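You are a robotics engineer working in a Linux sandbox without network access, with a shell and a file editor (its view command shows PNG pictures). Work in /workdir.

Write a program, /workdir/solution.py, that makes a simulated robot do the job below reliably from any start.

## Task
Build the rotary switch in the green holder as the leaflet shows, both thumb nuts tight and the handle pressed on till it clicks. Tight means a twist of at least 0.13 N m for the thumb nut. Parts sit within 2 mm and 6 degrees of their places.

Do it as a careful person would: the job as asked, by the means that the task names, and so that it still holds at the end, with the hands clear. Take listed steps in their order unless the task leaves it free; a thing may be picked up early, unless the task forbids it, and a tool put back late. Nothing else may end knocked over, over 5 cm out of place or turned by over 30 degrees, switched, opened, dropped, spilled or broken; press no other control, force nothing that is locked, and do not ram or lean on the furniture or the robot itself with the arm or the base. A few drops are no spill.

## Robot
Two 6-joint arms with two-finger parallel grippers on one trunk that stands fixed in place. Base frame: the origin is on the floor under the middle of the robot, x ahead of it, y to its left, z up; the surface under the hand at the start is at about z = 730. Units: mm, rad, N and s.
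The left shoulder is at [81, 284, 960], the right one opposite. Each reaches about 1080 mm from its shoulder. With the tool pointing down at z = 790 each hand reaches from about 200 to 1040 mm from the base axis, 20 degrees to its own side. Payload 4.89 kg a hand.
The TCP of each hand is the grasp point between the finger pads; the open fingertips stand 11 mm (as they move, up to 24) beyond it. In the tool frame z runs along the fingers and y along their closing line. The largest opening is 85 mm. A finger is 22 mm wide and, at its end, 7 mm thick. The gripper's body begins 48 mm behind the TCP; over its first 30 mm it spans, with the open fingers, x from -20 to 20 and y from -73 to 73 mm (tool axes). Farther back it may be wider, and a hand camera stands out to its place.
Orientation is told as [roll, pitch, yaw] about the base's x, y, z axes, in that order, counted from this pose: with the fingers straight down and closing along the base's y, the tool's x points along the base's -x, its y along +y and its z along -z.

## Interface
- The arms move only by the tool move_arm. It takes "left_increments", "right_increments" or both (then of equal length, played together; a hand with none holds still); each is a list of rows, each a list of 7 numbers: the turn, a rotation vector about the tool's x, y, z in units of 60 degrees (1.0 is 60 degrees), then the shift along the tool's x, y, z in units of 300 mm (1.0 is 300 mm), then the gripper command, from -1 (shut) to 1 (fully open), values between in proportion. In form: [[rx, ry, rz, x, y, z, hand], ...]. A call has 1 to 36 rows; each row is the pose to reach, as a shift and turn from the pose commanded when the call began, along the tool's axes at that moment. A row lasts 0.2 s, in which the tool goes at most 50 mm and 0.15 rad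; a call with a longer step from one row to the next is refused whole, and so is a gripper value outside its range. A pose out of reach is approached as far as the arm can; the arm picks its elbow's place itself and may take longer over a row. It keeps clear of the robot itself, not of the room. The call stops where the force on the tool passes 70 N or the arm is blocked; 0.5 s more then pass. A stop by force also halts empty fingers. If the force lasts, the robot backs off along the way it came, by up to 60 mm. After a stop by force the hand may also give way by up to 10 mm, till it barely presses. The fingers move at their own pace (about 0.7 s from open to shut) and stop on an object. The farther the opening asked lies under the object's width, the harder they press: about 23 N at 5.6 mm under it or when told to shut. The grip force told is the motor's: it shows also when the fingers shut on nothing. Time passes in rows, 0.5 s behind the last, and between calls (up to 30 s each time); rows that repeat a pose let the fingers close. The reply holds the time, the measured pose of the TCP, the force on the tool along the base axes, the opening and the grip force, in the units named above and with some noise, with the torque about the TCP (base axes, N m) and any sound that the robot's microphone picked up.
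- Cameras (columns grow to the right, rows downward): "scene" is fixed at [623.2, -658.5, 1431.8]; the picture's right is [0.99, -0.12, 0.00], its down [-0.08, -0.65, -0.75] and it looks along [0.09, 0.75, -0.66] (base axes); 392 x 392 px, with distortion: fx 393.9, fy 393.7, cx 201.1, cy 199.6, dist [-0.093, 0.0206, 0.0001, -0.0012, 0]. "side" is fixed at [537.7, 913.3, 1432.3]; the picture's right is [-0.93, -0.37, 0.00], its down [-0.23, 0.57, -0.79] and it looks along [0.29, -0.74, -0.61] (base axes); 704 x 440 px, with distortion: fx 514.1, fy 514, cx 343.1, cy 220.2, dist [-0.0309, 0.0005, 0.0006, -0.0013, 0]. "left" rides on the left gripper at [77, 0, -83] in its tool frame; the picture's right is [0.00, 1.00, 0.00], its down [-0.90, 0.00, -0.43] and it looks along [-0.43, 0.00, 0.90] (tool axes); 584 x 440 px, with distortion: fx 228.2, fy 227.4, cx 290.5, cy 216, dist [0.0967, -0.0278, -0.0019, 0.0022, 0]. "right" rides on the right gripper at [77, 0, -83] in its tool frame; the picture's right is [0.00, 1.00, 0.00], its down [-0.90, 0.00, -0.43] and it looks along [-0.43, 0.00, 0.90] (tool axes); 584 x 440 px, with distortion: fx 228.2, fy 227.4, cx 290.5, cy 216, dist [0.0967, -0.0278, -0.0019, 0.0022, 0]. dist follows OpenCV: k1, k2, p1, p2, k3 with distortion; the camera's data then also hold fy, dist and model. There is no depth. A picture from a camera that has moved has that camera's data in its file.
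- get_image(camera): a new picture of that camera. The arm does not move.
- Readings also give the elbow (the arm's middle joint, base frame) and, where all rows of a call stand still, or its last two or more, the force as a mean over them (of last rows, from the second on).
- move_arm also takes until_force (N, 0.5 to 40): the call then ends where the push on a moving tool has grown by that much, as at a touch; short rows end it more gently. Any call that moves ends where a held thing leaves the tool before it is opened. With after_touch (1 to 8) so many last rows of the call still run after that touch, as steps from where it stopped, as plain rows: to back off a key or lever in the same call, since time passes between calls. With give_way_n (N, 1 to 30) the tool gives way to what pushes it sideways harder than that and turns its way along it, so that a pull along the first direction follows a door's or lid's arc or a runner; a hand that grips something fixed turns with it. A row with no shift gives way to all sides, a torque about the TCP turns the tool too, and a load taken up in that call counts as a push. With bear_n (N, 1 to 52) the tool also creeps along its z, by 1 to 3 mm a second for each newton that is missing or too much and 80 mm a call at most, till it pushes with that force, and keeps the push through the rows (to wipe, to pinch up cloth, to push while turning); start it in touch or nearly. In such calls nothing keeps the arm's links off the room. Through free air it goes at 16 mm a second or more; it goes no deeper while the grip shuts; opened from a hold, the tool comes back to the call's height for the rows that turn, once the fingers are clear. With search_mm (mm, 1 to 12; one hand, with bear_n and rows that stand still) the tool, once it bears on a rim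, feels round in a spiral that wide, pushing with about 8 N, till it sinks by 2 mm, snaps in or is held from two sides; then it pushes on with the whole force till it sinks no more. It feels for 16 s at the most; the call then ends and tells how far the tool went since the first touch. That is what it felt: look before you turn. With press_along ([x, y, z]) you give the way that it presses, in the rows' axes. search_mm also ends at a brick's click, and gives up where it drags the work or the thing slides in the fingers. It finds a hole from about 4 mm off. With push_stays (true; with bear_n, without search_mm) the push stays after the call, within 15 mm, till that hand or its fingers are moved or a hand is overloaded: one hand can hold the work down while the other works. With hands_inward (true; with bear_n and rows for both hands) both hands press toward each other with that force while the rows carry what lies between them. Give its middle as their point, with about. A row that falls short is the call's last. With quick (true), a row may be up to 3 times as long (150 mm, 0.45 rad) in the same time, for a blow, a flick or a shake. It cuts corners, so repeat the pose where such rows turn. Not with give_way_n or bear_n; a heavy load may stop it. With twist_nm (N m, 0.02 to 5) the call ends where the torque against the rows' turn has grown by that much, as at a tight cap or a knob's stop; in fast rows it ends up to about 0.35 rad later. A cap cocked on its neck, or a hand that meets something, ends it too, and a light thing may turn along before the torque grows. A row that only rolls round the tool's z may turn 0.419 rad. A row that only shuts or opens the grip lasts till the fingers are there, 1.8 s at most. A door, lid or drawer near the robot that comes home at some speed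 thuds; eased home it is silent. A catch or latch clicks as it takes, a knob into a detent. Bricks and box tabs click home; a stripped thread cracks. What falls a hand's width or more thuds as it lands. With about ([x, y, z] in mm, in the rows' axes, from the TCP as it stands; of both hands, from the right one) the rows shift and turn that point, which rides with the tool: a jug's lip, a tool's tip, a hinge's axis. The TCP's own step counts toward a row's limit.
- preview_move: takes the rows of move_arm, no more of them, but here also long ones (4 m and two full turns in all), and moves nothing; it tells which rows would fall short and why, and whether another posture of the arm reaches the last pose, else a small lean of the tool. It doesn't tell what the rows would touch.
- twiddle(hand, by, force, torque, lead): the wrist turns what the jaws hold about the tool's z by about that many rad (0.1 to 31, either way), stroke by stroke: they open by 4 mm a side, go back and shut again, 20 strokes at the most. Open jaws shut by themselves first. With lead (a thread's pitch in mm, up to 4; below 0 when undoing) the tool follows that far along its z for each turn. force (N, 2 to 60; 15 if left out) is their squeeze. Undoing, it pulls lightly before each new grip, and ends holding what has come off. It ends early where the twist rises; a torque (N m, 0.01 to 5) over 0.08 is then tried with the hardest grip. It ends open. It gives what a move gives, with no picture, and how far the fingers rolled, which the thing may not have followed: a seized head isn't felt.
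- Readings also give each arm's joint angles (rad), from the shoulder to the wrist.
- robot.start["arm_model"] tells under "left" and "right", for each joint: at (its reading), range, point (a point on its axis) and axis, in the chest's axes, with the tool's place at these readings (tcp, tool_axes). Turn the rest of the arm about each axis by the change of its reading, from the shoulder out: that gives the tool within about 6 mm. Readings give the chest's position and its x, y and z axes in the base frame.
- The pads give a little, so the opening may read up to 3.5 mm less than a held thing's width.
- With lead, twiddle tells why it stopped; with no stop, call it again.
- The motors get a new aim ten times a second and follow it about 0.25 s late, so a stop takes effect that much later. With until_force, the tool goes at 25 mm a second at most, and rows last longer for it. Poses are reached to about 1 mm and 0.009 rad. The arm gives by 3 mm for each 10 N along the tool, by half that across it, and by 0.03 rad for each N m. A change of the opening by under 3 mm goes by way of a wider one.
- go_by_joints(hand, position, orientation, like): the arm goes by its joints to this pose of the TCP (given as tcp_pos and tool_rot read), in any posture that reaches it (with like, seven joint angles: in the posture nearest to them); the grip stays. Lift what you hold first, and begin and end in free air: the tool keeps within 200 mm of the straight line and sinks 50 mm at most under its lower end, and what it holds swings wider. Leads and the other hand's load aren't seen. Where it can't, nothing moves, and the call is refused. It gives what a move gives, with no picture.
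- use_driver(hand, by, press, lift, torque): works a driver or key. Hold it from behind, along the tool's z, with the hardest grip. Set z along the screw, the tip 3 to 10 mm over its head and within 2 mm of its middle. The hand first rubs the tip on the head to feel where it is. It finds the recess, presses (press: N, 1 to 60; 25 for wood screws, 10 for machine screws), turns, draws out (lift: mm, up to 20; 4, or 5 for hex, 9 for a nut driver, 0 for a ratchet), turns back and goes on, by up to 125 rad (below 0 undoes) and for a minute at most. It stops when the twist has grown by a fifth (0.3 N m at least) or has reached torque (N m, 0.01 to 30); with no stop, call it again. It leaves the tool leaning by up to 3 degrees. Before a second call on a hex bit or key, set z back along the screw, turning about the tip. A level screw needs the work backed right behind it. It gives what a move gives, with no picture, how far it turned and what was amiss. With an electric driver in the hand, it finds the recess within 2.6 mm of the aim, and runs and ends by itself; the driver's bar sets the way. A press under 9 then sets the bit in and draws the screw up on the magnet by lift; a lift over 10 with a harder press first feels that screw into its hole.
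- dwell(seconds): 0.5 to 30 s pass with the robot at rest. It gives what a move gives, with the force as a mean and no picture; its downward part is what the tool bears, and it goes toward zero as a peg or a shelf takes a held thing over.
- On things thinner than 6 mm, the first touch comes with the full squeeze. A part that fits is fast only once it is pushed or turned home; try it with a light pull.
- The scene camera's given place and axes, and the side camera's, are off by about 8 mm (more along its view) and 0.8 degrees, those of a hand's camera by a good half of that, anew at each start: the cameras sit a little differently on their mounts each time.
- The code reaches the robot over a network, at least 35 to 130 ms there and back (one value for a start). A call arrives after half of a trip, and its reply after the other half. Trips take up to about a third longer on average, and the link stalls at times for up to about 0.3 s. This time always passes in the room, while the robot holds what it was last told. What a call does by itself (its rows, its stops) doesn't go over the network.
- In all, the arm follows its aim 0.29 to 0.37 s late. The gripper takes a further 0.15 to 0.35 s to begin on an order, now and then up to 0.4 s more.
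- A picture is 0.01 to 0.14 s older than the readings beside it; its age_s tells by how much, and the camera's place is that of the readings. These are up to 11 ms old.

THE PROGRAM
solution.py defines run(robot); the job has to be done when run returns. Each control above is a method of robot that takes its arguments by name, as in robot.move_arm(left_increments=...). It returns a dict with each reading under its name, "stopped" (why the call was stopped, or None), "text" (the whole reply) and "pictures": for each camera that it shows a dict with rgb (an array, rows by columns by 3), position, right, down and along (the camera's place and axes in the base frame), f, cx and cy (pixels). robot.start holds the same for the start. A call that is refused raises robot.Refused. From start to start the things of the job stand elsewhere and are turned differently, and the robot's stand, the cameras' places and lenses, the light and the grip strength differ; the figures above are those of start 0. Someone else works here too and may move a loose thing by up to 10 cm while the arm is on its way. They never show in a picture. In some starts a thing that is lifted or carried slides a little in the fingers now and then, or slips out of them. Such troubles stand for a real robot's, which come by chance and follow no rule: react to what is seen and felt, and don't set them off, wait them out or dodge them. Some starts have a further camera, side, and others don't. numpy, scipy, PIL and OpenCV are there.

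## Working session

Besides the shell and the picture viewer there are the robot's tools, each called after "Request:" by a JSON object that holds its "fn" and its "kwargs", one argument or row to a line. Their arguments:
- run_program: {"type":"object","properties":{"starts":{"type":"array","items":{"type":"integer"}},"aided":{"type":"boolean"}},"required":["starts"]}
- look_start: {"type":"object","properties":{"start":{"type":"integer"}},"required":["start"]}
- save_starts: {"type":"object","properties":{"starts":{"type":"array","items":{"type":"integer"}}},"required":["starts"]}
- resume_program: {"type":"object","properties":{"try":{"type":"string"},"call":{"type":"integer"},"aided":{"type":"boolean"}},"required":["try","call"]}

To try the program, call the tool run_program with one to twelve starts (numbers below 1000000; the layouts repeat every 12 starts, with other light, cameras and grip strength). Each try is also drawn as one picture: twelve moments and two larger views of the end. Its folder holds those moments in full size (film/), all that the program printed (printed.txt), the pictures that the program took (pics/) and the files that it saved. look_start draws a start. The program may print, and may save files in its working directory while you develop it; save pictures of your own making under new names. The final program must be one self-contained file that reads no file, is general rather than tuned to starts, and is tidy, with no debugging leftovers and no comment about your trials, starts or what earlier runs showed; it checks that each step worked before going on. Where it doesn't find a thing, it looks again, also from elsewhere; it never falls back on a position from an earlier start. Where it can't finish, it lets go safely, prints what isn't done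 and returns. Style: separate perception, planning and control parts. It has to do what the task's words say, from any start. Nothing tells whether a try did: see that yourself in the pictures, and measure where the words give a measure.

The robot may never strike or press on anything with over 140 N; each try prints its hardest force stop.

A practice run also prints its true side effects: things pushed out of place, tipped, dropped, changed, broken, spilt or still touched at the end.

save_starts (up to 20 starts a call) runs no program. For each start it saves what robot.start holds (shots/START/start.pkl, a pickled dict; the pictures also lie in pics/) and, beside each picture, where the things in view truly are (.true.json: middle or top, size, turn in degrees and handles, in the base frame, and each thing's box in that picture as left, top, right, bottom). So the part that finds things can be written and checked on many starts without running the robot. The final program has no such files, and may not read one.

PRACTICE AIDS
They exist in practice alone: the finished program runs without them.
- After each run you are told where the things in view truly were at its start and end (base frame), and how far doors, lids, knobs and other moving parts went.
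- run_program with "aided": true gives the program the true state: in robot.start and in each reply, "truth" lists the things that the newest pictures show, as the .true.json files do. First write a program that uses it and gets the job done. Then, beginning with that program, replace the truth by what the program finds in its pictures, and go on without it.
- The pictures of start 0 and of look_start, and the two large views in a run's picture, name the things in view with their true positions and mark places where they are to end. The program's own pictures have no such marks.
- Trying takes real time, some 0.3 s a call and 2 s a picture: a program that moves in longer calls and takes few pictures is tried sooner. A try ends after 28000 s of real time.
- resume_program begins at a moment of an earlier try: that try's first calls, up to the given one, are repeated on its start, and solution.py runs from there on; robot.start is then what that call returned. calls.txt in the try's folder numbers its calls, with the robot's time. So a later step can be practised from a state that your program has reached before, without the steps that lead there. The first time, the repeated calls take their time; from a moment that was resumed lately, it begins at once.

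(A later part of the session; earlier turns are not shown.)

```bash
cd /workdir; cat src/d_perception.py
```

```text
# ======================================================================================
# Perception
# ======================================================================================

class CameraMount:
    """What is learnt about one hand camera."""

    def __init__(self, side=None):
        self.side = side
        self.told = CAMERA_IN_TOOL      # where the pictures' data put it on the tool
        self.offset = np.zeros(3)       # by how much those data differ from the arm's readings
        self.correction = Pose()        # from its told place to its real one

    def match_readings(self, views, tools):
        """Ties the pictures' camera data to the tool poses that were read with them."""
        axes = Rotation.from_matrix([tool.R.T @ view.told.R for view, tool in zip(views, tools)]).mean()
        rows = np.concatenate([np.c_[np.eye(3), tool.R] for tool in tools])
        spans = np.concatenate([view.told.p - tool.p for view, tool in zip(views, tools)])
        solution = np.linalg.solve(rows.T @ rows + np.diag([0.02, 0.02, 5, 0, 0, 0]), rows.T @ spans)
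        self.offset, self.told = solution[:3], Pose(solution[3:], axes.as_matrix())


class View:
    """One picture with its camera. A hand camera's view also knows the hand, which hides part of it."""

    def __init__(self, picture, mount=None, gap=None):
        self.rgb = picture['rgb'].astype(np.float32)
        self.focal = np.array([picture['f'], picture.get('fy', picture['f'])])
        self.centre = np.array([picture['cx'], picture['cy']])
        self.distortion = np.array(picture.get('dist', np.zeros(5)), float)
        axes = Rotation.from_matrix(np.array([picture[k] for k in ('right', 'down', 'along')], float).T)
        self.told = Pose(picture['position'], axes.as_matrix())
        self.mount, self.gap = mount or CameraMount(), gap
        self.limit = np.array(self.rgb.shape[1::-1]) - 1
        self.earlier = None             # a view that was taken from the same place before

    @property
    def camera(self):
        return self.told.shifted(-self.mount.offset) @ self.mount.correction

    @property
    def tool(self):
        return self.told.shifted(-self.mount.offset) @ self.mount.told.inverse()

    def project(self, points):
        """Pixels of the points; far outside the picture for those out of view."""
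        local = self.camera.local(points)
        depth = np.maximum(local[..., 2], 1e-3)
        x, y = local[..., 0] / depth, local[..., 1] / depth
        k1, k2, p1, p2, _ = self.distortion
        r2 = x * x + y * y
        gain = 1 + r2 * (k1 + r2 * k2)
        pixels = np.stack([x * gain + 2 * p1 * x * y + p2 * (r2 + 2 * x * x),
                           y * gain + 2 * p2 * x * y + p1 * (r2 + 2 * y * y)], -1) * self.focal + self.centre
        pixels[r2 > 2.6] = -1000
        return pixels

    def slopes(self, points):
        """Pixels of the points, and how they move (2 by 3) with each point."""
        pixels = self.project(points[:, None] + np.r_[np.zeros((1, 3)), np.eye(3) * 0.1])
        return pixels[:, 0], (pixels[:, 1:] - pixels[:, :1]).transpose(0, 2, 1) / 0.1

    def shows(self, points, border=3, cover=()):
        """Which points lie in the picture and are neither behind the hand nor behind the covering things."""
        pixels = self.project(points)
        shown = ((pixels >= border) & (pixels <= self.limit - border)).all(-1)
        for thing in cover:
            shown[shown] = ~thing.hides(points[shown], self.camera.p, 1.0)
        if self.gap is None:
            return shown
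        eye = (self.mount.told @ self.mount.correction).p
        rays = self.tool.local(points[shown]) - eye
        rays[np.abs(rays) < 1e-6] = 1e-6
        boxes = hand_boxes(self.gap)[:FINGER_BOXES] + np.array([[-1.0], [1.0]]) * 0.8
        hidden = np.zeros(len(rays), bool)
        for mirror in SIDES:
            flip = np.array([1, mirror, 1])
            for box in boxes:
                ends = (box[:, None] - eye * flip) / (rays * flip)
                hidden |= ends.min(0).max(1) < np.minimum(ends.max(0).min(1), 1.0)
        shown[shown] = ~hidden
        return shown

    def sample(self, pixels, interpolation=cv2.INTER_LINEAR):
        pixels = pixels.astype(np.float32)
        return cv2.remap(self.rgb, pixels[..., 0], pixels[..., 1], interpolation, borderMode=cv2.BORDER_REPLICATE)

    def colours_at(self, points):
        return self.sample(self.project(points)[None])[0] if len(points) else np.zeros((0, 3))

    def change_at(self, points):
        """How much the colours at a grid of points stand out from those in the earlier view."""
        if not self.earlier:
            return np.ones(points.shape[:-1])
        now, then = (log_colour(view.sample(view.project(points))) for view in (self, self.earlier))
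        return contrast(now - then - np.median(log_colour(self.rgb) - log_colour(self.earlier.rgb), (0, 1)))

    def from_above(self, middle, size, step):
        """The level square round middle, redrawn as seen from above: colours, points and where it is seen."""
        offsets = np.arange(-size / 2, size / 2, step)
        points = middle + np.stack([*np.meshgrid(offsets, offsets), np.zeros((len(offsets),) * 2)], -1)
        coarse = self.shows(points[::4, ::4]).astype(np.uint8)
        seen = np.kron(coarse, np.ones((4, 4), np.uint8))[:len(offsets), :len(offsets)]
        return self.sample(self.project(points)), points, cv2.erode(seen, np.ones((5, 5))) > 0

    def cells(self, pixels, slopes, shifts):
        """Rows and columns to which each of the shifts takes each of the pixels."""
        moved = pixels[:, :, None].astype(np.float32) + slopes.astype(np.float32) @ shifts.T.astype(np.float32)
        return tuple(np.clip(moved[:, i] + 0.5, 0, self.limit[i]).astype(np.int32) for i in (1, 0))

    @cached_property
    def directions(self):
        return edge_directions(self.rgb)

    @cached_property
    def brassiness(self):
        return np.clip((np.log(self.rgb + 4) @ (0.5, 0.5, -1) - 0.25) / 0.12, 0, 1)


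def log_colour(rgb):
    return np.log(rgb + 25)


def edge_directions(rgb):
    """Per pixel, twice the angle of the colour gradient as a complex number, near 1 in size on clear edges."""
    smooth = cv2.GaussianBlur(log_colour(rgb), (0, 0), 0.7)
    gradient = (cv2.Scharr(smooth, -1, 1, 0) + 1j * cv2.Scharr(smooth, -1, 0, 1)) / 32
    energy = (np.abs(gradient) ** 2).sum(2)
    floor = 0.03 ** 2 + 4 * np.median(energy) + 0.5 * cv2.GaussianBlur(energy, (0, 0), 2.0)
    return ((gradient ** 2).sum(2) / (energy + floor)).astype(np.complex64)


def picture_edges(view, shape, pose, cover=()):
    """The shape's edges that the view shows: points, pixels, their slopes, unit normals and trust."""
    points, tangents, trust = shape.edges(pose.local(view.camera.p), pose.R[2])
    points, tangents = pose.apply(points), tangents @ pose.R.T
    whole, keep = trust.sum(), view.shows(points, cover=cover)
    pixels, slopes = view.slopes(points[keep])
    tangents = np.einsum('nij,nj->ni', slopes, tangents[keep])
    trust = trust[keep] / whole * np.clip(norm(tangents) / norm(slopes[:, 0]), 0, 1)
    return points[keep], pixels, slopes, unit(tangents)[:, ::-1] * (1, -1), trust


def strip_credit(view, pose, cover, shifts):
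    """A bridge is a plain block but for the brass strip on its top: how far the colours bear out each shift."""
    normals = np.repeat(np.r_[np.eye(3), -np.eye(3)], 3, 0)
    lengthwise = np.tile(np.outer((-2.2, 0, 2.2), (1, 0, 0)), (6, 1)) * (normals[:, :1] == 0)
    points = pose.apply(BRIDGE.middle + UP * 0.4 + normals * BRIDGE.size / 2 + lengthwise)
    facing = (unit(view.camera.p - points) * (normals @ pose.R.T)).sum(1) > 0.28
    keep = facing & view.shows(points, cover=cover)
    brass = view.brassiness[view.cells(*view.slopes(points[keep]), shifts)]
    return np.where(normals[keep, 2:] > 0, 0.2 * brass - 0.04, -0.15 * brass).sum(0) / 3


def agreement(views, shape, pose, cover=(), shifts=np.zeros((1, 3))):
    """How well the pictures' edges run along the shape's, for each shift of it: 0 to nearly 1."""
    total, weight = 0.0, 0.0
    for view in views:
        _, pixels, slopes, normals, trust = picture_edges(view, shape, pose, cover)
        wanted = (normals[:, 0] - 1j * normals[:, 1]) ** 2 * trust
        total = total + (wanted.astype(np.complex64) @ view.directions[view.cells(pixels, slopes, shifts)]).real
        weight += trust.sum()
        if shape is BRIDGE:
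            total = total + trust.sum() * strip_credit(view, pose, cover, shifts)
    return total / max(weight, 0.45 * min(len(views), 2))


def score_in(views, shape, pose, cover=()):
    return float(agreement(views, shape, pose, cover)[0])


def search(views, shape, guess, reach, turn_by=np.pi, cover=(), heights=(0,)):
    """Tries all shifts and level turns round the guess. Returns the best pose and its agreement."""
    pivot = guess.apply(shape.anchor)
    step = max(0.6, 1.1 * min(norm(pivot - view.camera.p) / view.focal[0] for view in views))
    offsets = np.arange(-np.ceil(reach / step), np.ceil(reach / step) + 1) * step
    shifts = np.array(list(product(offsets, offsets, heights)))
    if abs(guess.R[2, 2]) > 0.999:
        turn_by = min(turn_by, shape.symmetry / 2)
    count = int(np.ceil(turn_by * norm((guess.apply(shape.skin) - pivot)[:, :2]).max() / step / 2.2))
    best, best_score = guess, -1.0
    for angle in np.arange(-count, count + 1) * turn_by / max(count, 1):
        pose = guess.spun(angle, pivot)
        scores = agreement(views, shape, pose, cover, shifts)
        if scores.max() > best_score:
            best, best_score = pose.shifted(shifts[scores.argmax()]), scores.max()
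    return best, best_score


def measure_edges(view, shape, pose, reach, cover=()):
    """Looks across each edge for its true place. Returns points, px per mm of each, misses in px, weights."""
    points, pixels, slopes, normals, trust = picture_edges(view, shape, pose, cover)
    if not len(points):
        return points, points, trust, trust
    across = np.arange(-reach - 1, reach + 1.01, 0.5)
    line = pixels[:, None] + across[:, None] * normals[:, None]
    along = (normals[:, ::-1] * (1, -1))[:, None]
    profile = sum(view.sample(line + k * along, cv2.INTER_CUBIC) for k in (-0.8, 0, 0.8)) / 3
    step, across = norm(profile[:, 2:] - profile[:, :-2]), across[2:-2]
    peak = (step[:, 1:-1] >= step[:, 2:]) & (step[:, 1:-1] > step[:, :-2])
    index = (step[:, 1:-1] * peak * np.exp(-(across / reach) ** 2)).argmax(1)
    rows = np.arange(len(points))
    before, at, after = (step[rows, index + k] for k in range(3))
    miss = across[index] + 0.25 * np.clip((before - after) / np.minimum(before - 2 * at + after, -1e-6), -1, 1)
    contrast = np.clip(at / (5 + 0.08 * profile.mean((1, 2))), 0, 1) * peak[rows, index]
    return points, np.einsum('ni,nij->nj', normals, slopes), miss, trust * contrast ** 2


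def robust_step(jacobian, miss, weight, spread, so_far, scale):
    """The change of the unknowns that explains the misses best, outliers set aside, given their spreads."""
    change = np.zeros(len(spread))
    stiffness = np.diag(np.asarray(spread, float) ** -2)
    for _ in range(5):
        pull = jacobian.T * (400 * weight / (1 + ((miss - jacobian @ change) / scale) ** 2))
        change = np.linalg.solve(pull @ jacobian + stiffness, pull @ miss - stiffness @ so_far)
    return change


def pose_jacobian(points, gains, pose):
    """How the misses change as the points shift and turn with the pose, along its own axes."""
    return np.c_[gains @ pose.R, np.cross(points - pose.p, gains) @ pose.R]


def nudged(pose, change):
    return pose @ Pose(change[:3], turn(change[3:]))


FIXED = 1e-5
ON_LEVEL = (5, 5, FIXED, FIXED, FIXED, 0.3)
ANY_WAY = (5, 5, 5, 0.2, 0.2, 0.3)


def refine(views, shape, pose, spread=ON_LEVEL, cover=(), reaches=(2.5, 2, 1.5, 1.5)):
    """Fits the shape's edges to the views; the spreads are along and about the base's axes."""
    total = np.zeros(6)
    for reach in reaches:
        points, gains, miss, weight = map(np.concatenate, zip(*(measure_edges(v, shape, pose, reach, cover)
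                                                                for v in views)))
        middle = Pose(pose.apply(shape.middle))
        change = robust_step(pose_jacobian(points, gains, middle), miss, weight, spread, total, reach * 0.3)
        pose, total = nudged(middle, change) @ middle.inverse() @ pose, total + change
    return Thing(shape, pose, score_in(views, shape, pose, cover))


def adjust_mount(views, pose, measure, scales):
    """Fits the camera's mount and the pose of one fixed thing together to what measure finds in the views."""
    mount = views[0].mount
    spread = (20, 20, FIXED, FIXED, FIXED, 0.3, 8, 8, 8, 0.015, 0.015, 0.015)
    total = np.r_[np.zeros(6), mount.correction.p, turn_vector(mount.correction.R)]
    for scale in scales:
        rows = []
        for view in views:
            points, gains, miss, weight = measure(view, pose, scale)
            rows.append((np.c_[pose_jacobian(points, gains, pose), -pose_jacobian(points, gains, view.camera)],
                         miss, weight))
        change = robust_step(*map(np.concatenate, zip(*rows)), spread, total, scale * 0.3)
        pose, mount.correction = nudged(pose, change[:6]), nudged(mount.correction, change[6:])
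        total += change
    return pose


def calibrate(views, shape, pose):
    """Finds the mount of the views' camera from one fixed thing seen from all round.

    Returns the thing's pose and its agreement in each view.
    """
    sightings = {}

    def against_sighting(view, where, _):
        local, wanted, normals, trust = sightings[view]
        pixels, slopes = view.slopes(where.apply(local))
        gains = np.einsum('ni,nij->nj', normals, slopes)
        return where.apply(local), gains, ((wanted - pixels) * normals).sum(1), trust

    for reach, heights in ((26, (-14, -7, 0, 7, 14)), (6, (-3, 0, 3))):
        for view in views:
            found = [search([view], shape, pose.raised(height), reach, 0.03) for height in heights]
            seen = refine([view], shape, max(found, key=lambda f: f[1])[0], (5, 5, 5, 0.01, 0.01, 0.1))
            points, pixels, _, normals, trust = picture_edges(view, shape, seen.pose)
            sightings[view] = seen.pose.local(points), pixels, normals, trust * max(seen.score, 0.0) ** 2
        pose = adjust_mount(views, pose, against_sighting, (40, 10, 3))
    pose = adjust_mount(views, pose, lambda view, where, reach: measure_edges(view, shape, where, reach),
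                        (2.5, 2, 1.5, 1.5))
    return pose, [score_in([view], shape, pose) for view in views]


COLOUR_BOUNDS = {       # least and most of (log red/green, log green/blue, green)
    'red': ((0.25, -0.4, 0), (3.0, 0.5, 255)),
    'yellow': ((-0.15, 0.4, 50), (0.55, 3.0, 255)),
    'brass': ((-0.15, 0.25, 10), (0.7, 3.0, 255)),
    'blue': ((-2.0, -1.5, 20), (-0.08, -0.17, 255)),
    'green': ((-1.0, -0.1, 20), (0.03, 0.6, 255)),
< truncated lines 294-302 >
...gs[..., 1] - logs[..., 2], rgb[..., 1]], -1)
    low, high = COLOUR_BOUNDS[name]
    return ((values >= low) & (values <= high)).all(-1)


def has_its_colour(views, thing, cover=()):
    points = thing.pose.apply(thing.shape.face if thing.pose.tilt < 0.5 else thing.shape.girdle)
    colours = np.concatenate([view.colours_at(points[view.shows(points, cover=cover)]) for view in views])
    return len(colours) > 0.2 * len(points) and bool(is_colour(np.median(colours, 0), thing.shape.colour))


def contrast(difference):
    """How much a difference of log colours stands out; shade counts less than hue."""
    light = difference.mean(-1, keepdims=True)
    return np.minimum(np.hypot(light[..., 0], 2 * norm(difference - light)), 0.5)


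def peaks(values, radius, least, count):
    """Row and column of the highest local maxima."""
    rows, columns = np.nonzero((values >= cv2.dilate(values, np.ones((2 * radius + 1,) * 2))) & (values > least))
    return [(rows[i], columns[i]) for i in np.argsort(-values[rows, columns])[:count]]


def outline_spots(view, shape, middle, size, count):
    """Rough poses within a square at which the outline of the shape's top may lie."""
    top, step = shape.prisms[0], shape.radius / 22
    colours, points, seen = view.from_above(np.array([*middle[:2], TABLE + top.span[1]]), size, step)
    directions = edge_directions(colours) * seen
    rims = [p.outline(step) for p in shape.prisms if abs(p.span[1] - top.span[1]) < 0.1]
    outline, normals = (np.concatenate(parts) @ (1, 1j) for parts in zip(*rims))
    yaws, scores = np.arange(0, np.pi, np.pi / 32), []
    for spin in np.exp(1j * yaws):
        kernel, cells = np.zeros((47, 47), np.complex64), np.round(outline * spin / step) + 23 + 23j
        np.add.at(kernel, (cells.imag.astype(int), cells.real.astype(int)), (normals * spin) ** 2 / len(outline))
        scores.append(sum(cv2.filter2D(part(directions).copy(), -1, part(kernel).copy(),
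                                       borderType=cv2.BORDER_CONSTANT) for part in (np.real, np.imag)))
    scores = np.array(scores)
    return [Pose.upright(*points[cell][:2], TABLE, yaws[scores[:, cell[0], cell[1]].argmax()])
            for cell in peaks(scores.max(0), 8, 0.17, count)]


def specks(view, middle, size, colour='any'):
    """Small things that stand out from the ground within a square: their places and the colours round them.

    What an earlier view showed just so is left out.
    """
    colours, points, seen = view.from_above(np.array([*middle[:2], TABLE + 7]), size, 1.0)
    small = cv2.resize(colours, None, fx=1 / 3, fy=1 / 3, interpolation=cv2.INTER_AREA).astype(np.uint8)
    ground = cv2.resize(cv2.medianBlur(small, 17), colours.shape[1::-1]).astype(np.float32)
    odd = np.minimum(contrast(log_colour(colours) - log_colour(ground)), view.change_at(points))
    odd *= seen & is_colour(colours, colour)
    return [(points[r, c] - UP * 7, colours[max(r - 9, 0):r + 10, max(c - 9, 0):c + 10])
            for r, c in peaks(cv2.GaussianBlur(odd, (0, 0), 5), 7, 0.055, 60)]


def blemishes(views, thing, colour, known):
    """The places on a thing's top that differ most from the rest of it and from before, and have the colour."""
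    points = thing.pose.apply(thing.shape.prisms[0].grid(2.5))
    odd, seen = np.zeros((2, len(points)))
    for view in views:
        shown = view.shows(points, cover=[other for other in known if other is not thing])
        if shown.sum() > 20:
            above = points[shown] + UP * 4
            rgb = view.colours_at(above)
            odd[shown] += is_colour(rgb, colour) * np.minimum(
                contrast(log_colour(rgb) - log_colour(np.median(rgb, 0))), view.change_at(above[None])[0])
            seen[shown] += 1
    nearness = np.exp(-(norm(points[:, None, :2] - points[:, :2]) / 6) ** 2)
    odd = nearness @ odd / (nearness @ seen + 3)
    return spread_out([Pose(points[index]) for index in np.argsort(-odd) if odd[index] > 0.07], 14)[:4]


def spread_out(poses, distance):
    kept = []
    for pose in poses:
        if all(norm(pose.p - other.p) > distance for other in kept):
            kept.append(pose)
    return kept


def recognise(view, shape, guess, reach, turn_by=np.pi, cover=()):
    """The shape near the guess, or None if the view shows nothing of its form and colour there."""
    pose, score = search([view], shape, guess, reach, turn_by, cover)
    if score < 0.2:
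        return None
    thing = refine([view], shape, pose, cover=cover)
    return thing if thing.score > 0.25 and has_its_colour([view], thing) else None


def best_of(things):
    return max(filter(None, things), key=lambda thing: thing.score, default=None)


def without_repeats(things):
    kept = []
    for thing in sorted(things, key=lambda t: -t.score):
        if not any(other.shape is thing.shape and distance_between(other.pose, thing.pose) < 5 for other in kept):
            kept.append(thing)
    return kept


def nearest_views(views, point, known, count):
    views = [view for view in views if view.shows(point[None], 8, known)[0]]
    return sorted(views, key=lambda view: norm(view.camera.p - point))[:count]


def cross_check(views, thing, known=()):
    """The thing fitted to the nearest views that show it. It scores what the two best of them give."""
    views = nearest_views(views, thing.middle, known, 4)
    if len(views) < 2:
        return Thing(thing.shape, thing.pose, 0.1 + thing.score / 2)
    pose = refine(views, thing.shape, thing.pose, reaches=(2, 1.5)).pose
    return Thing(thing.shape, pose, float(np.mean(sorted(score_in([v], thing.shape, pose) for v in views)[-2:])))


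def find_fixture(looks, shape, size, known=()):
    """The holder or the stand, or None. Looks are pairs of a view and the middle of the square to search in it."""
    found = [recognise(view, shape, guess, 10, 0.1) for view, middle in looks
             for guess in outline_spots(view, shape, middle, size, 5)
             if not any(thing.covers(guess.p) for thing in known)]
    best = best_of(cross_check([view for view, _ in looks], thing) for thing in without_repeats(filter(None, found)))
    return best if best and best.score > 0.3 else None


def find_leaflet(views, holder):
    """The leaflet, which leans back somewhere behind the holder."""
    shifts = np.array([(x, y, 0) for x, y in product(np.arange(-15, 15, 1.5), repeat=2)])
    found = []
    for x, y in product(range(150, 241, 30), range(-150, 151, 30)):
        guess = Pose(holder.p + (x, y, 4.5), LEAFLET_AXES)
        scores = agreement(views, LEAFLET, guess, shifts=shifts)
        found.append(Thing(LEAFLET, guess.shifted(shifts[scores.argmax()]), scores.max()))
    return best_of(found)


def in_the_open(view, point, things, margin):
    """Whether a point on the table is neither under nor behind any of the things."""
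    point = (point + UP * 5)[None]
    return not any((thing.covers(point, margin) | thing.hides(point, view.camera.p, margin))[0] for thing in things)


def find_parts(view, shapes, middle, size, known):
    """Sightings of the shapes, standing on the table within a square, clear of the known things.

    Also returns the places of all small things seen there, whatever they are.
    """
    found = []
    for pattern, kinds in ((REAR_PLATE, (DECK, FRONT_PLATE, REAR_PLATE)), (MARKING_PLATE, (MARKING_PLATE,))):
        for guess in outline_spots(view, pattern, middle, size, 6):
            if in_the_open(view, guess.p, known, 0.0):
                found += filter(None, (recognise(view, shape, guess, 7, 0.1) for shape in kinds if shape in shapes))
    large = [*known, *(thing for thing in found if thing.score > 0.42)]
    places = [(place, colours) for place, colours in specks(view, middle, size) if in_the_open(view, place, large, 5)]
    for place, colours in places:
        for shape in shapes:
            if not shape.is_plate and is_colour(colours, shape.colour).mean() > 0.12:
                found += filter(None, [recognise(view, shape, Pose(place), 5 + shape.radius * 0.35)])
    return found, [place for place, _ in places]


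def things_near(things, point, distance):
    return [thing for thing in things if norm((thing.pose.p - point)[:2]) < distance + thing.shape.radius]


def settle_fit(views, shape, pose, cover):
    """The part fitted to the views: in the pose's own attitude, unless it clearly leans."""
    on_table = abs(Thing(shape, pose).footing[2] - TABLE) < 0.1
    resting = refine(views, shape, pose, (5, 5, FIXED if on_table else 3, FIXED, FIXED, 0.3), cover)
    leaning = refine(views, shape, resting.pose, ANY_WAY, cover, (4, 3, 2.5, 2, 1.5, 1.5))
    if leaning.score > resting.score + 0.07 and leaning.footing[2] > TABLE - 2:
        return Thing(shape, leaning.pose, leaning.score - 0.07)
    return resting


def weighed(thing, known):
    """A sighting with its score cut if it is overturned, and more if nothing near could hold it as it lies."""
    aslant = thing.shape.size.max() > 40 and np.abs(thing.pose.R[2]).max() < 0.995
    in_the_air = ((aslant or thing.footing[2] > TABLE + 1.5)
                  and all(norm(thing.skin[::3, None] - other.skin).min() > 7 for other in known))
    return Thing(thing.shape, thing.pose, thing.score - 0.12 * in_the_air - 0.02 * (thing.pose.tilt > 1))


def fit_fallen(views, shape, spot, reach, turn_by, known, tries):
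    """The part in the attitude that explains the views best, resting near the spot; or None."""
    cover, found = things_near(known, spot.p, 60), []
    heights = np.arange(-7.5, 7.6, 2.5) if spot.p[2] > TABLE + 0.1 else (0,)
    for guess in shape.resting_poses(spot.p):
        for quarter in range(4 if abs(guess.R[2, 2]) < 0.999 else 2):
            found.append(search(views, shape, guess.spun(spot.yaw + quarter * QUARTER, spot.p), reach, turn_by,
                                cover, heights))
    found.sort(key=lambda f: -f[1])
    things = [settle_fit(views, shape, pose, cover) for pose, score in found[:tries]
              if score > max(0.12, found[0][1] - 0.15)]
    return best_of(weighed(thing, cover) for thing in things if has_its_colour(views, thing, cover))


def fit_again(views, thing, known):
    """The ways in which closer views may show a part of whose place and attitude there is a rough idea."""
    shape, footing, cover = thing.shape, thing.footing, things_near(known, thing.middle, 60)
    turn_by = 0.2 if shape.size.max() > 40 else QUARTER / 2
    found = [fit_fallen(views, shape, Pose.upright(*footing[:2], level, thing.heading), 12, turn_by, known, 6)
             for level in [TABLE] + [footing[2]] * int(footing[2] > TABLE + 4)]
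    itself = weighed(settle_fit(views, shape, thing.pose, cover), cover)
    return [*filter(None, found), *[itself] * has_its_colour(views, itself, cover)]


def find_in_place(views, shape, pose, rise, known):
    """The part where it belongs, or stuck up to rise above that."""
    cover = things_near(known, pose.p, 60)
    found = [search(views, shape, pose.raised(height), 2, 0.1, cover, (-2, 0, 2))
             for height in range(0, int(rise) + 3, 6)]
    return settle_fit(views, shape, max(found, key=lambda f: f[1])[0], cover)


def landing_spot(lost, known):
    """Where a part would rest that had gone straight down from its last pose."""
    tops = [thing.pose.p[2] + thing.shape.prisms[0].span[1] for thing in known
            if thing.shape.is_plate and thing.pose.tilt < 0.1 and thing.covers(lost.middle)]
    return Pose.upright(*lost.footing[:2], max([TABLE, *tops]), lost.heading)


def find_fallen(looks, lost, size, known):
    """Rough sightings of a part that may lie in any attitude, on the table or on one of the known things."""
    views, shape, spots, found = [view for view, _ in looks], lost.shape, [], []
    for view, middle in looks:
        if shape.is_plate:
            seen = outline_spots(view, shape, middle, size, 4)
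        else:
            seen = [Pose(place) for place, _ in specks(view, middle, size, shape.colour)]
        spots += [spot for spot in seen if in_the_open(view, spot.p, known, -10 if shape.is_plate else 1)]
    for thing in known:
        if thing.shape.is_plate and thing.shape is not LEAFLET and not shape.is_plate:
            spots += blemishes(nearest_views(views, thing.middle, (), 4), thing, shape.colour,
                               things_near(known, thing.pose.p, 60))
    for spot in [landing_spot(lost, known), *spread_out(spots, 9)]:
        near = nearest_views(views, spot.p + UP * 10, things_near(known, spot.p, 60), 3)
        if near:
            found.append(fit_fallen(near, shape, spot, 11, 0.12 if shape.is_plate else QUARTER / 2, known, 3))
    return without_repeats(filter(None, found))


def lies_inside(thing, others):
    """Whether a sighting takes up room that belongs to one of the others."""
    core = thing.middle + 0.6 * (thing.skin - thing.middle)
    return any(other.shape.solid(other.pose.local(core)).mean() > 0.25 for other in others)


def now_and_then(views, thing, cover):
    """How well the nearest views bear the thing out, and how well the earlier ones from the same places did."""
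    views = nearest_views(views, thing.middle, (), 3)
    if not views:
        return 0.0, 0.0
    return tuple(max(score_in(group, thing.shape, thing.pose, cover), 0.0)
                 for group in (views, [view.earlier for view in views]))


def identify(view, part, shapes, cover):
    """What a close view shows at the part's place: the part, another of about its size, or None."""
    rivals = [shape for shape in dict.fromkeys(shapes)
              if shape is not part.shape and shape is not SPINDLE and 0.7 < shape.radius / part.shape.radius < 1.4]
    itself = refine([view], part.shape, search([view], part.shape, part.pose, 4.5, 0.3, cover)[0], cover=cover)
    if not has_its_colour([view], itself):
        itself.score -= 0.2         # glare may wash a colour out, but it leaves the edges
    rival = best_of(recognise(view, shape, part.pose, 4, cover=cover) for shape in rivals)
    if rival and rival.score > max(0.35, itself.score + 0.05):
        return rival
    return itself if itself.score > 0.3 else None


def bridge_seat(view, seat, settled, load):
    """A bridge's seat moves with the deck, which has some play on the rods."""
    deck = next(thing for thing in settled[::-1] if thing.shape is DECK)
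    cover = [Thing(load.shape, view.tool @ load.pose), *settled[settled.index(deck) + 1:],
             *(thing for thing in settled if thing.shape in (REAR_PLATE, SPINDLE))]
    seen = refine([view], DECK, deck.pose, (1, 1, FIXED, FIXED, FIXED, 0.02), cover)
    if seen.score < 0.3 or not close_to(seen.pose, deck.pose, 1.8, 0.04):
        return seat
    return seen.pose @ deck.pose.inverse() @ seat


def seated_pose(views, thing, settled):
    """The fitted part as the views show it."""
    return refine(views, thing.shape, thing.pose, (2, 2, 1, 0.03, 0.03, 0.05), settled, (3, 2, 1.5, 1.5))
```

```bash
cd /workdir; cat src/e_bench.py src/g_control.py
```

```text
def overlap(a, b):
    """Whether two things could not both be where they were seen."""
    return bool(distance_between(a.pose, b.pose) < a.shape.radius + b.shape.radius + 2
                and (a.covers(b.skin, 1.0).any() or b.covers(a.skin, 1.0).any()))


class Bench:
    """What is known about the things on the table."""

    SIDE_LIMITS = (-580.0, 525.0)       # counted from the holder, the hands stay between these
    KIT_LIMITS = (-520.0, 430.0)        # the neighbouring workplaces' small things begin here
    NEIGHBOURS = np.array([[(-42, -1200, 0), (72, -590, 160)], [(48, -1200, 160), (68, -590, 330)],
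                           [(150, 525, 0), (310, 950, 260)]])       # and these boxes hold their tall ones

    def __init__(self, holder, leaflet):
        self.holder, self.leaflet = holder, leaflet
        self.stand = None
        self.loose = []
        self.fitted = []
        self.specks = []                # places of small things, known or not
        self.gone = []                  # parts as they lay when they were struck off the list
        self.misses = []                # things that the hand did not find where they were seen
        self.bumps = []                 # where the fingertips were when they met something unknown

    @property
    def settled(self):
        """The things that stay where they are."""
        return [thing for thing in (self.holder, self.stand, *self.fitted) if thing]

    @property
    def things(self):
        return [self.leaflet, *self.settled, *self.loose]

    def seat(self, step):
        return self.holder.pose @ step.seat

    def missing(self, shapes):
        """Those of the shapes of which fewer lie loose than are asked for."""
        return {shape for shape in shapes if sum(part.shape is shape for part in self.loose) < shapes.count(shape)}

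    def take_stock(self, looks, size, shapes):
        """Lists the missing parts that stand as they were laid out.

        Looks are pairs of a view and the middle of a square to search in it.
        """
        if not self.stand:
            self.stand = find_fixture(looks, STAND, size, self.things)
            self.loose += [Thing(SPINDLE, self.stand.pose @ SPINDLE_IN_STAND)] if self.stand else []
        views, known, sightings = [view for view, _ in looks], self.things, []
        for view, middle in looks:
            things, places = find_parts(view, self.missing(shapes) - {SPINDLE}, middle, size, known)
            sightings += filter(self.may_be_ours, things)
            self.specks += places
        checked = without_repeats(cross_check(views, thing, known) for thing in without_repeats(sightings))
        for thing in sorted(checked, key=self.credit, reverse=True):
            if (thing.shape in self.missing(shapes) and self.credit(thing) > 0.2
                    and not any(overlap(thing, other) for other in self.settled + self.loose)):
                self.loose.append(thing)

    def renew_stock(self, looks, size, shapes):
        """Lists the standing parts afresh, in case one was mistaken for another. Those that do not show are kept."""
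        before = self.loose
        self.loose = [part for part in before if part.shape is SPINDLE or not part.is_upright]
        self.take_stock(looks, size, shapes)
        for part in before:
            if part.shape in self.missing(shapes) and not any(overlap(part, other) for other in self.loose):
                self.loose.append(part)

    def may_be_ours(self, thing):
        side = thing.pose.p[1] - self.holder.pose.p[1]
        return thing.shape.is_plate or self.KIT_LIMITS[0] < side < self.KIT_LIMITS[1]

    def times_missed(self, thing):
        return sum(miss.shape is thing.shape and norm(miss.middle - thing.middle) < 5 for miss in self.misses)

    def credit(self, thing):
        """The thing's score, less something for each time that the hand has missed it there."""
        return thing.score - 0.12 * self.times_missed(thing)

    def novelty(self, thing, table_views, switch_views):
        """By how much views that were taken again bear a sighting out better than they did at first.

        The table's first views are older than the switch, so that on it only the switch's own count.
        """
        if lies_inside(thing, self.things):
            return 0.0
        cover = things_near(self.things, thing.middle, 60)
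        (table, table_before), (switch, switch_before) = (now_and_then(views, thing, cover)
                                                          for views in (table_views, switch_views))
        if any(part.covers(thing.middle, 2.0) for part in self.fitted):
            return switch - switch_before
        if any(part.shape is thing.shape and norm(part.middle - thing.middle) < 12 for part in self.gone):
            return table
        gain = table - table_before
        return max(min(gain, switch - switch_before), gain / 2) if switch > 0.35 else gain

    def remove(self, part):
        self.loose.remove(part)
        self.gone.append(part)
        self.specks = [place for place in self.specks if not part.covers(place, 8.0)]

    def surroundings(self):
        """Points on the leaflet, on the cheeks that prop it, and on the bounds toward the neighbours."""
        board = self.leaflet.skin
        rim = board[np.abs(self.leaflet.pose.local(board)[:, 1]) > 209][::8]
        cheeks = np.concatenate([rim - UP * drop for drop in range(12, 260, 12)])
        bounds = [(x, y, z) for x in range(-100, 400, 20) for y in self.SIDE_LIMITS for z in range(40, 340, 20)]
        return np.concatenate([board, cheeks[cheeks[:, 2] > TABLE], self.holder.pose.p + bounds])

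    def obstacles(self, without=None):
        """Points on everything that the hand has to keep clear of."""
        things = [thing for thing in self.settled + self.loose if thing is not without]
        return np.concatenate([self.surroundings(), *self.bumps, *(thing.skin for thing in things)])


# ======================================================================================
# Control
# ======================================================================================

class Trouble(Exception):
    """Something did not go as planned. If a part was lost by it, dropped is that part where it was last held."""

    def __init__(self, message, dropped=None):
        super().__init__(message)
        self.dropped = dropped


class Arm:
    """One arm with its gripper and camera. Goals are poses of the TCP in the base frame."""

    ROW_SHIFT = 40.0
    ROW_TURN = 0.14
    ROWS_PER_CALL = 30
    TURN_PER_CALL = 2.6

    def __init__(self, robot, side):
        self.robot, self.side = robot, side
        self.readings = dict(robot.start)
        self.kinematics = Kinematics(robot.start['arm_model'][side], np.array(robot.start['chest position']))
        self.mount = CameraMount(side)
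        self.aim = self.pose            # the pose last commanded
        self.opening = FULL_GAP         # the opening to command
        self.load = None                # the Thing in the fingers, in the tool frame
        self.load_width = 0.0
        self.clicked = False            # whether something has latched since the last grasp

    def _reading(self, name):
        return np.array(self.readings[f'{self.side}_{name}'], float)

    @property
    def pose(self):
        return Pose(self._reading('tcp_pos'),
                    Rotation.from_euler('xyz', self._reading('tool_rot')).as_matrix() @ FINGERS_DOWN)

    @property
    def gap(self):
        return float(self._reading('finger_gap'))

    @property
    def force(self):
        return self._reading('wrist_force')

    @property
    def hold(self):
        return Hold(self.load.pose.inverse(), self.load_width)

    @property
    def fingertips(self):
        return self.pose.apply([(0, side * (self.gap / 2 + 5), fingertip(self.gap)) for side in SIDES])

    @property
    def span(self):
        """The gap that the fingers have or are about to have."""
        return self.load_width if self.load else self.opening

    def _call(self, control, **arguments):
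        try:
            reply = control(**arguments)
        except self.robot.Refused as refusal:
            raise Trouble(f'a move was refused: {refusal}') from refusal
        self.readings.update(reply)
        return reply

    def _send(self, poses, **options):
        """One call of move_arm through the given poses. Returns why it was stopped, or None."""
        grip = float(np.clip(2 * self.opening / FULL_GAP - 1, -1, 1))
        steps = [self.aim.inverse() @ pose for pose in poses]
        rows = [[*map(float, turn_vector(s.R) / (np.pi / 3)), *map(float, s.p / 300), grip] for s in steps]
        reply = self._call(self.robot.move_arm, **{f'{self.side}_increments': rows}, **options)
        self.aim = self.pose if reply['stopped'] or 'bear_n' in options else poses[-1]
        self.clicked |= bool(re.search('heard:.*(snap|click)', reply['text']))
        if self.load and (self.gap < self.load_width - 4 or 'left the tool' in (reply['stopped'] or '')):
            lost, self.load = Thing(self.load.shape, self.pose @ self.load.pose), None
            raise Trouble(f'the {lost.shape.name} left the fingers', lost)
        return reply['stopped']

    def _line(self, start, goal, row_shift):
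        """Poses from start to goal, a row apart."""
        yaws = [self.kinematics.unwound_yaw(p) for p in (start, goal)]
        return line_of_poses(start, goal, yaws, row_shift, self.ROW_TURN)

    def move(self, *goals, rest=2, row_shift=ROW_SHIFT, **options):
        """Goes through the goals in straight lines. Returns why it was stopped, or None."""
        miss = self.aim.inverse() @ self.pose
        if norm(miss.p) > 7 or norm(turn_vector(miss.R)) > 0.03:
            self.aim = self.pose
        poses = []
        for goal in goals:
            poses += self._line(poses[-1] if poses else self.aim, goal, row_shift)
        while poses:
            turns = [norm(turn_vector(self.aim.R.T @ p.R)) for p in poses[:self.ROWS_PER_CALL]]
            count = next((i for i, angle in enumerate(turns) if angle > self.TURN_PER_CALL), len(turns))
            batch, poses = poses[:count], poses[count:]
            stopped = self._send(batch + ([] if poses else batch[-1:] * rest), **options)
            if stopped:
                return stopped
        return None

    def go(self, *goals, **options):
        """Like move, for ways that should be free."""
        stopped = self.move(*goals, **options)
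        if stopped or norm(self.pose.p - goals[-1].p) > 12:
            raise Trouble(f'the {self.side} hand did not get through ({stopped or "it fell short"})')

    def shift(self, by):
        """A slow, straight move out of a tight place."""
        self.go(self.aim.shifted(by), row_shift=14.0)

    def draw_up(self, by):
        """Lifts something off what guides it, first easing any sideways push so as not to take that along."""
        for _ in range(4):
            if norm(self.force[:2]) > 2:
                self._send([self.aim.shifted(self.force * (0.12, 0.12, 0))] * 2)
        self.go(self.aim.raised(by), row_shift=6.0)

    def feel(self, by, force):
        """Moves until it meets the force. Returns whether it did."""
        return bool(self.move(self.aim.shifted(by), until_force=force))

    def settle(self, goal, tolerance=0.35, point=(0.0, 0.0, 0.0)):
        """Repeats small corrections until a point of the tool frame is where the goal puts it."""
        for attempt in range(8):
            error = goal.apply(point) - self.pose.apply(point)
            if norm(error) > 12 or norm(self.force) > 15:
                raise Trouble(f'the {self.side} hand cannot settle on its place')
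            if norm(error[:2]) < tolerance + 0.06 * attempt and -0.8 < error[2] < 1.2:
                return
            self._send([Pose(self.aim.p + error * (1.0 if norm(error) > 2 else 0.6), goal.R)])

    def search_downward(self, width, force):
        """Feels round in a spiral for the way down."""
        down = [float(v) for v in self.aim.R.T @ -UP]
        self._send([self.aim] * 3, bear_n=force, search_mm=width, press_along=down)

    def roll_to(self, goal, opening, row_turn=0.4, **options):
        """Sets the fingers, then rolls round the tool's axis. Returns why it was stopped, or None."""
        self.opening = opening
        angle = (self.aim.inverse() @ goal).yaw
        angles = np.linspace(-angle, 0, int(np.ceil(abs(angle) / row_turn)) + 1)
        return self._send([goal @ Pose(R=about_z(a)) for a in angles], **options)

    def twiddle(self, angle, torque):
        """Gives a nut one stroke and ends open. Returns whether it resisted with the torque."""
        reply = self._call(self.robot.twiddle, hand=self.side, by=angle, torque=torque, lead=NUT_PITCH)
        self.aim, self.opening = self.pose, self.gap
        if reply['stopped'] and 'twist' not in reply['stopped']:
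            raise Trouble(f'the nut could not be turned: {reply["stopped"]}')
        return 'torque asked' in (reply['stopped'] or '')

    def set_gap(self, gap):
        """Opens or shuts the fingers and waits for them. Returns the gap that they reach."""
        self.opening = gap
        self._send([self.aim])
        return self.gap

    def grasp(self, shape, place, width):
        """Shuts the fingers on a part that is expected at this place in the tool frame."""
        if not max(width - 3.5, 3.0) < self.set_gap(0) < width + 2:
            raise Trouble(f'the fingers shut to {self.gap} mm on the {shape.name}')
        self.load, self.load_width, self.clicked = Thing(shape, place), width, False

    def let_go(self, gap):
        self.load = None
        self.set_gap(min(gap, FULL_GAP))

    def look(self):
        picture = self.robot.get_image(camera=self.side)['pictures'][self.side]
        return View(picture, self.mount, self.gap)


class Team:
    """Both arms: one works while the other stays parked."""

    def __init__(self, robot):
        self.arms = {side: Arm(robot, side) for side in PARKING}
        self.arm = self.arms['left']
        self.bench = None

    @property
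    def obstacles(self):
        return self.bench.obstacles() if self.bench else np.zeros((0, 3))

    def work_at(self, bench):
        self.bench = bench
        for arm in self.arms.values():
            arm.kinematics.keep_out = bench.holder.pose.p + bench.NEIGHBOURS

    def use(self, side):
        if side != self.arm.side:
            self.park()
            self.arm = self.arms[side]
        return self.arm

    def park(self):
        self.arm.opening = FULL_GAP
        self.travel(PARKING[self.arm.side])

    def travel(self, goal):
        """Takes the working hand to the goal, over and round all that is known."""
        arm, obstacles = self.arm, self.obstacles
        for floor in (CARRYING_HEIGHT,) if arm.load else (CLEAR_HEIGHT, CARRYING_HEIGHT + 7):
            poses = route(arm.kinematics, arm.aim, goal, arm.span, obstacles, floor, arm.load)
            if poses:
                return arm.go(poses[0], *poses, poses[-1], goal, rest=3)
        raise Trouble(f'the {arm.side} hand has no clear way')

    def view(self, target, distance, yaw=0.0, slant=(0.0, -0.35), floor=CLEAR_HEIGHT):
        """A picture of the target by the working hand, or None if that cannot get there."""
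        pose = viewing_pose(self.arm.kinematics, target, distance, self.obstacles, yaw, slant, floor)
        if pose is None:
            return None
        self.arm.opening = FULL_GAP
        self.travel(pose)
        return self.arm.look()

    def view_again(self, earlier):
        """A new picture from where an earlier one was taken."""
        self.use(earlier.mount.side).opening = FULL_GAP
        self.travel(earlier.tool)
        view = self.arm.look()
        view.earlier = earlier
        return view

    def turn_to(self, place):
        """Changes hands if the place lies well on the other one's side. Returns the arm's heading toward it."""
        if abs(place[1]) > 130:
            self.use('left' if place[1] > 0 else 'right')
        return self.arm.kinematics.heading(Pose(place, FINGERS_DOWN))
```

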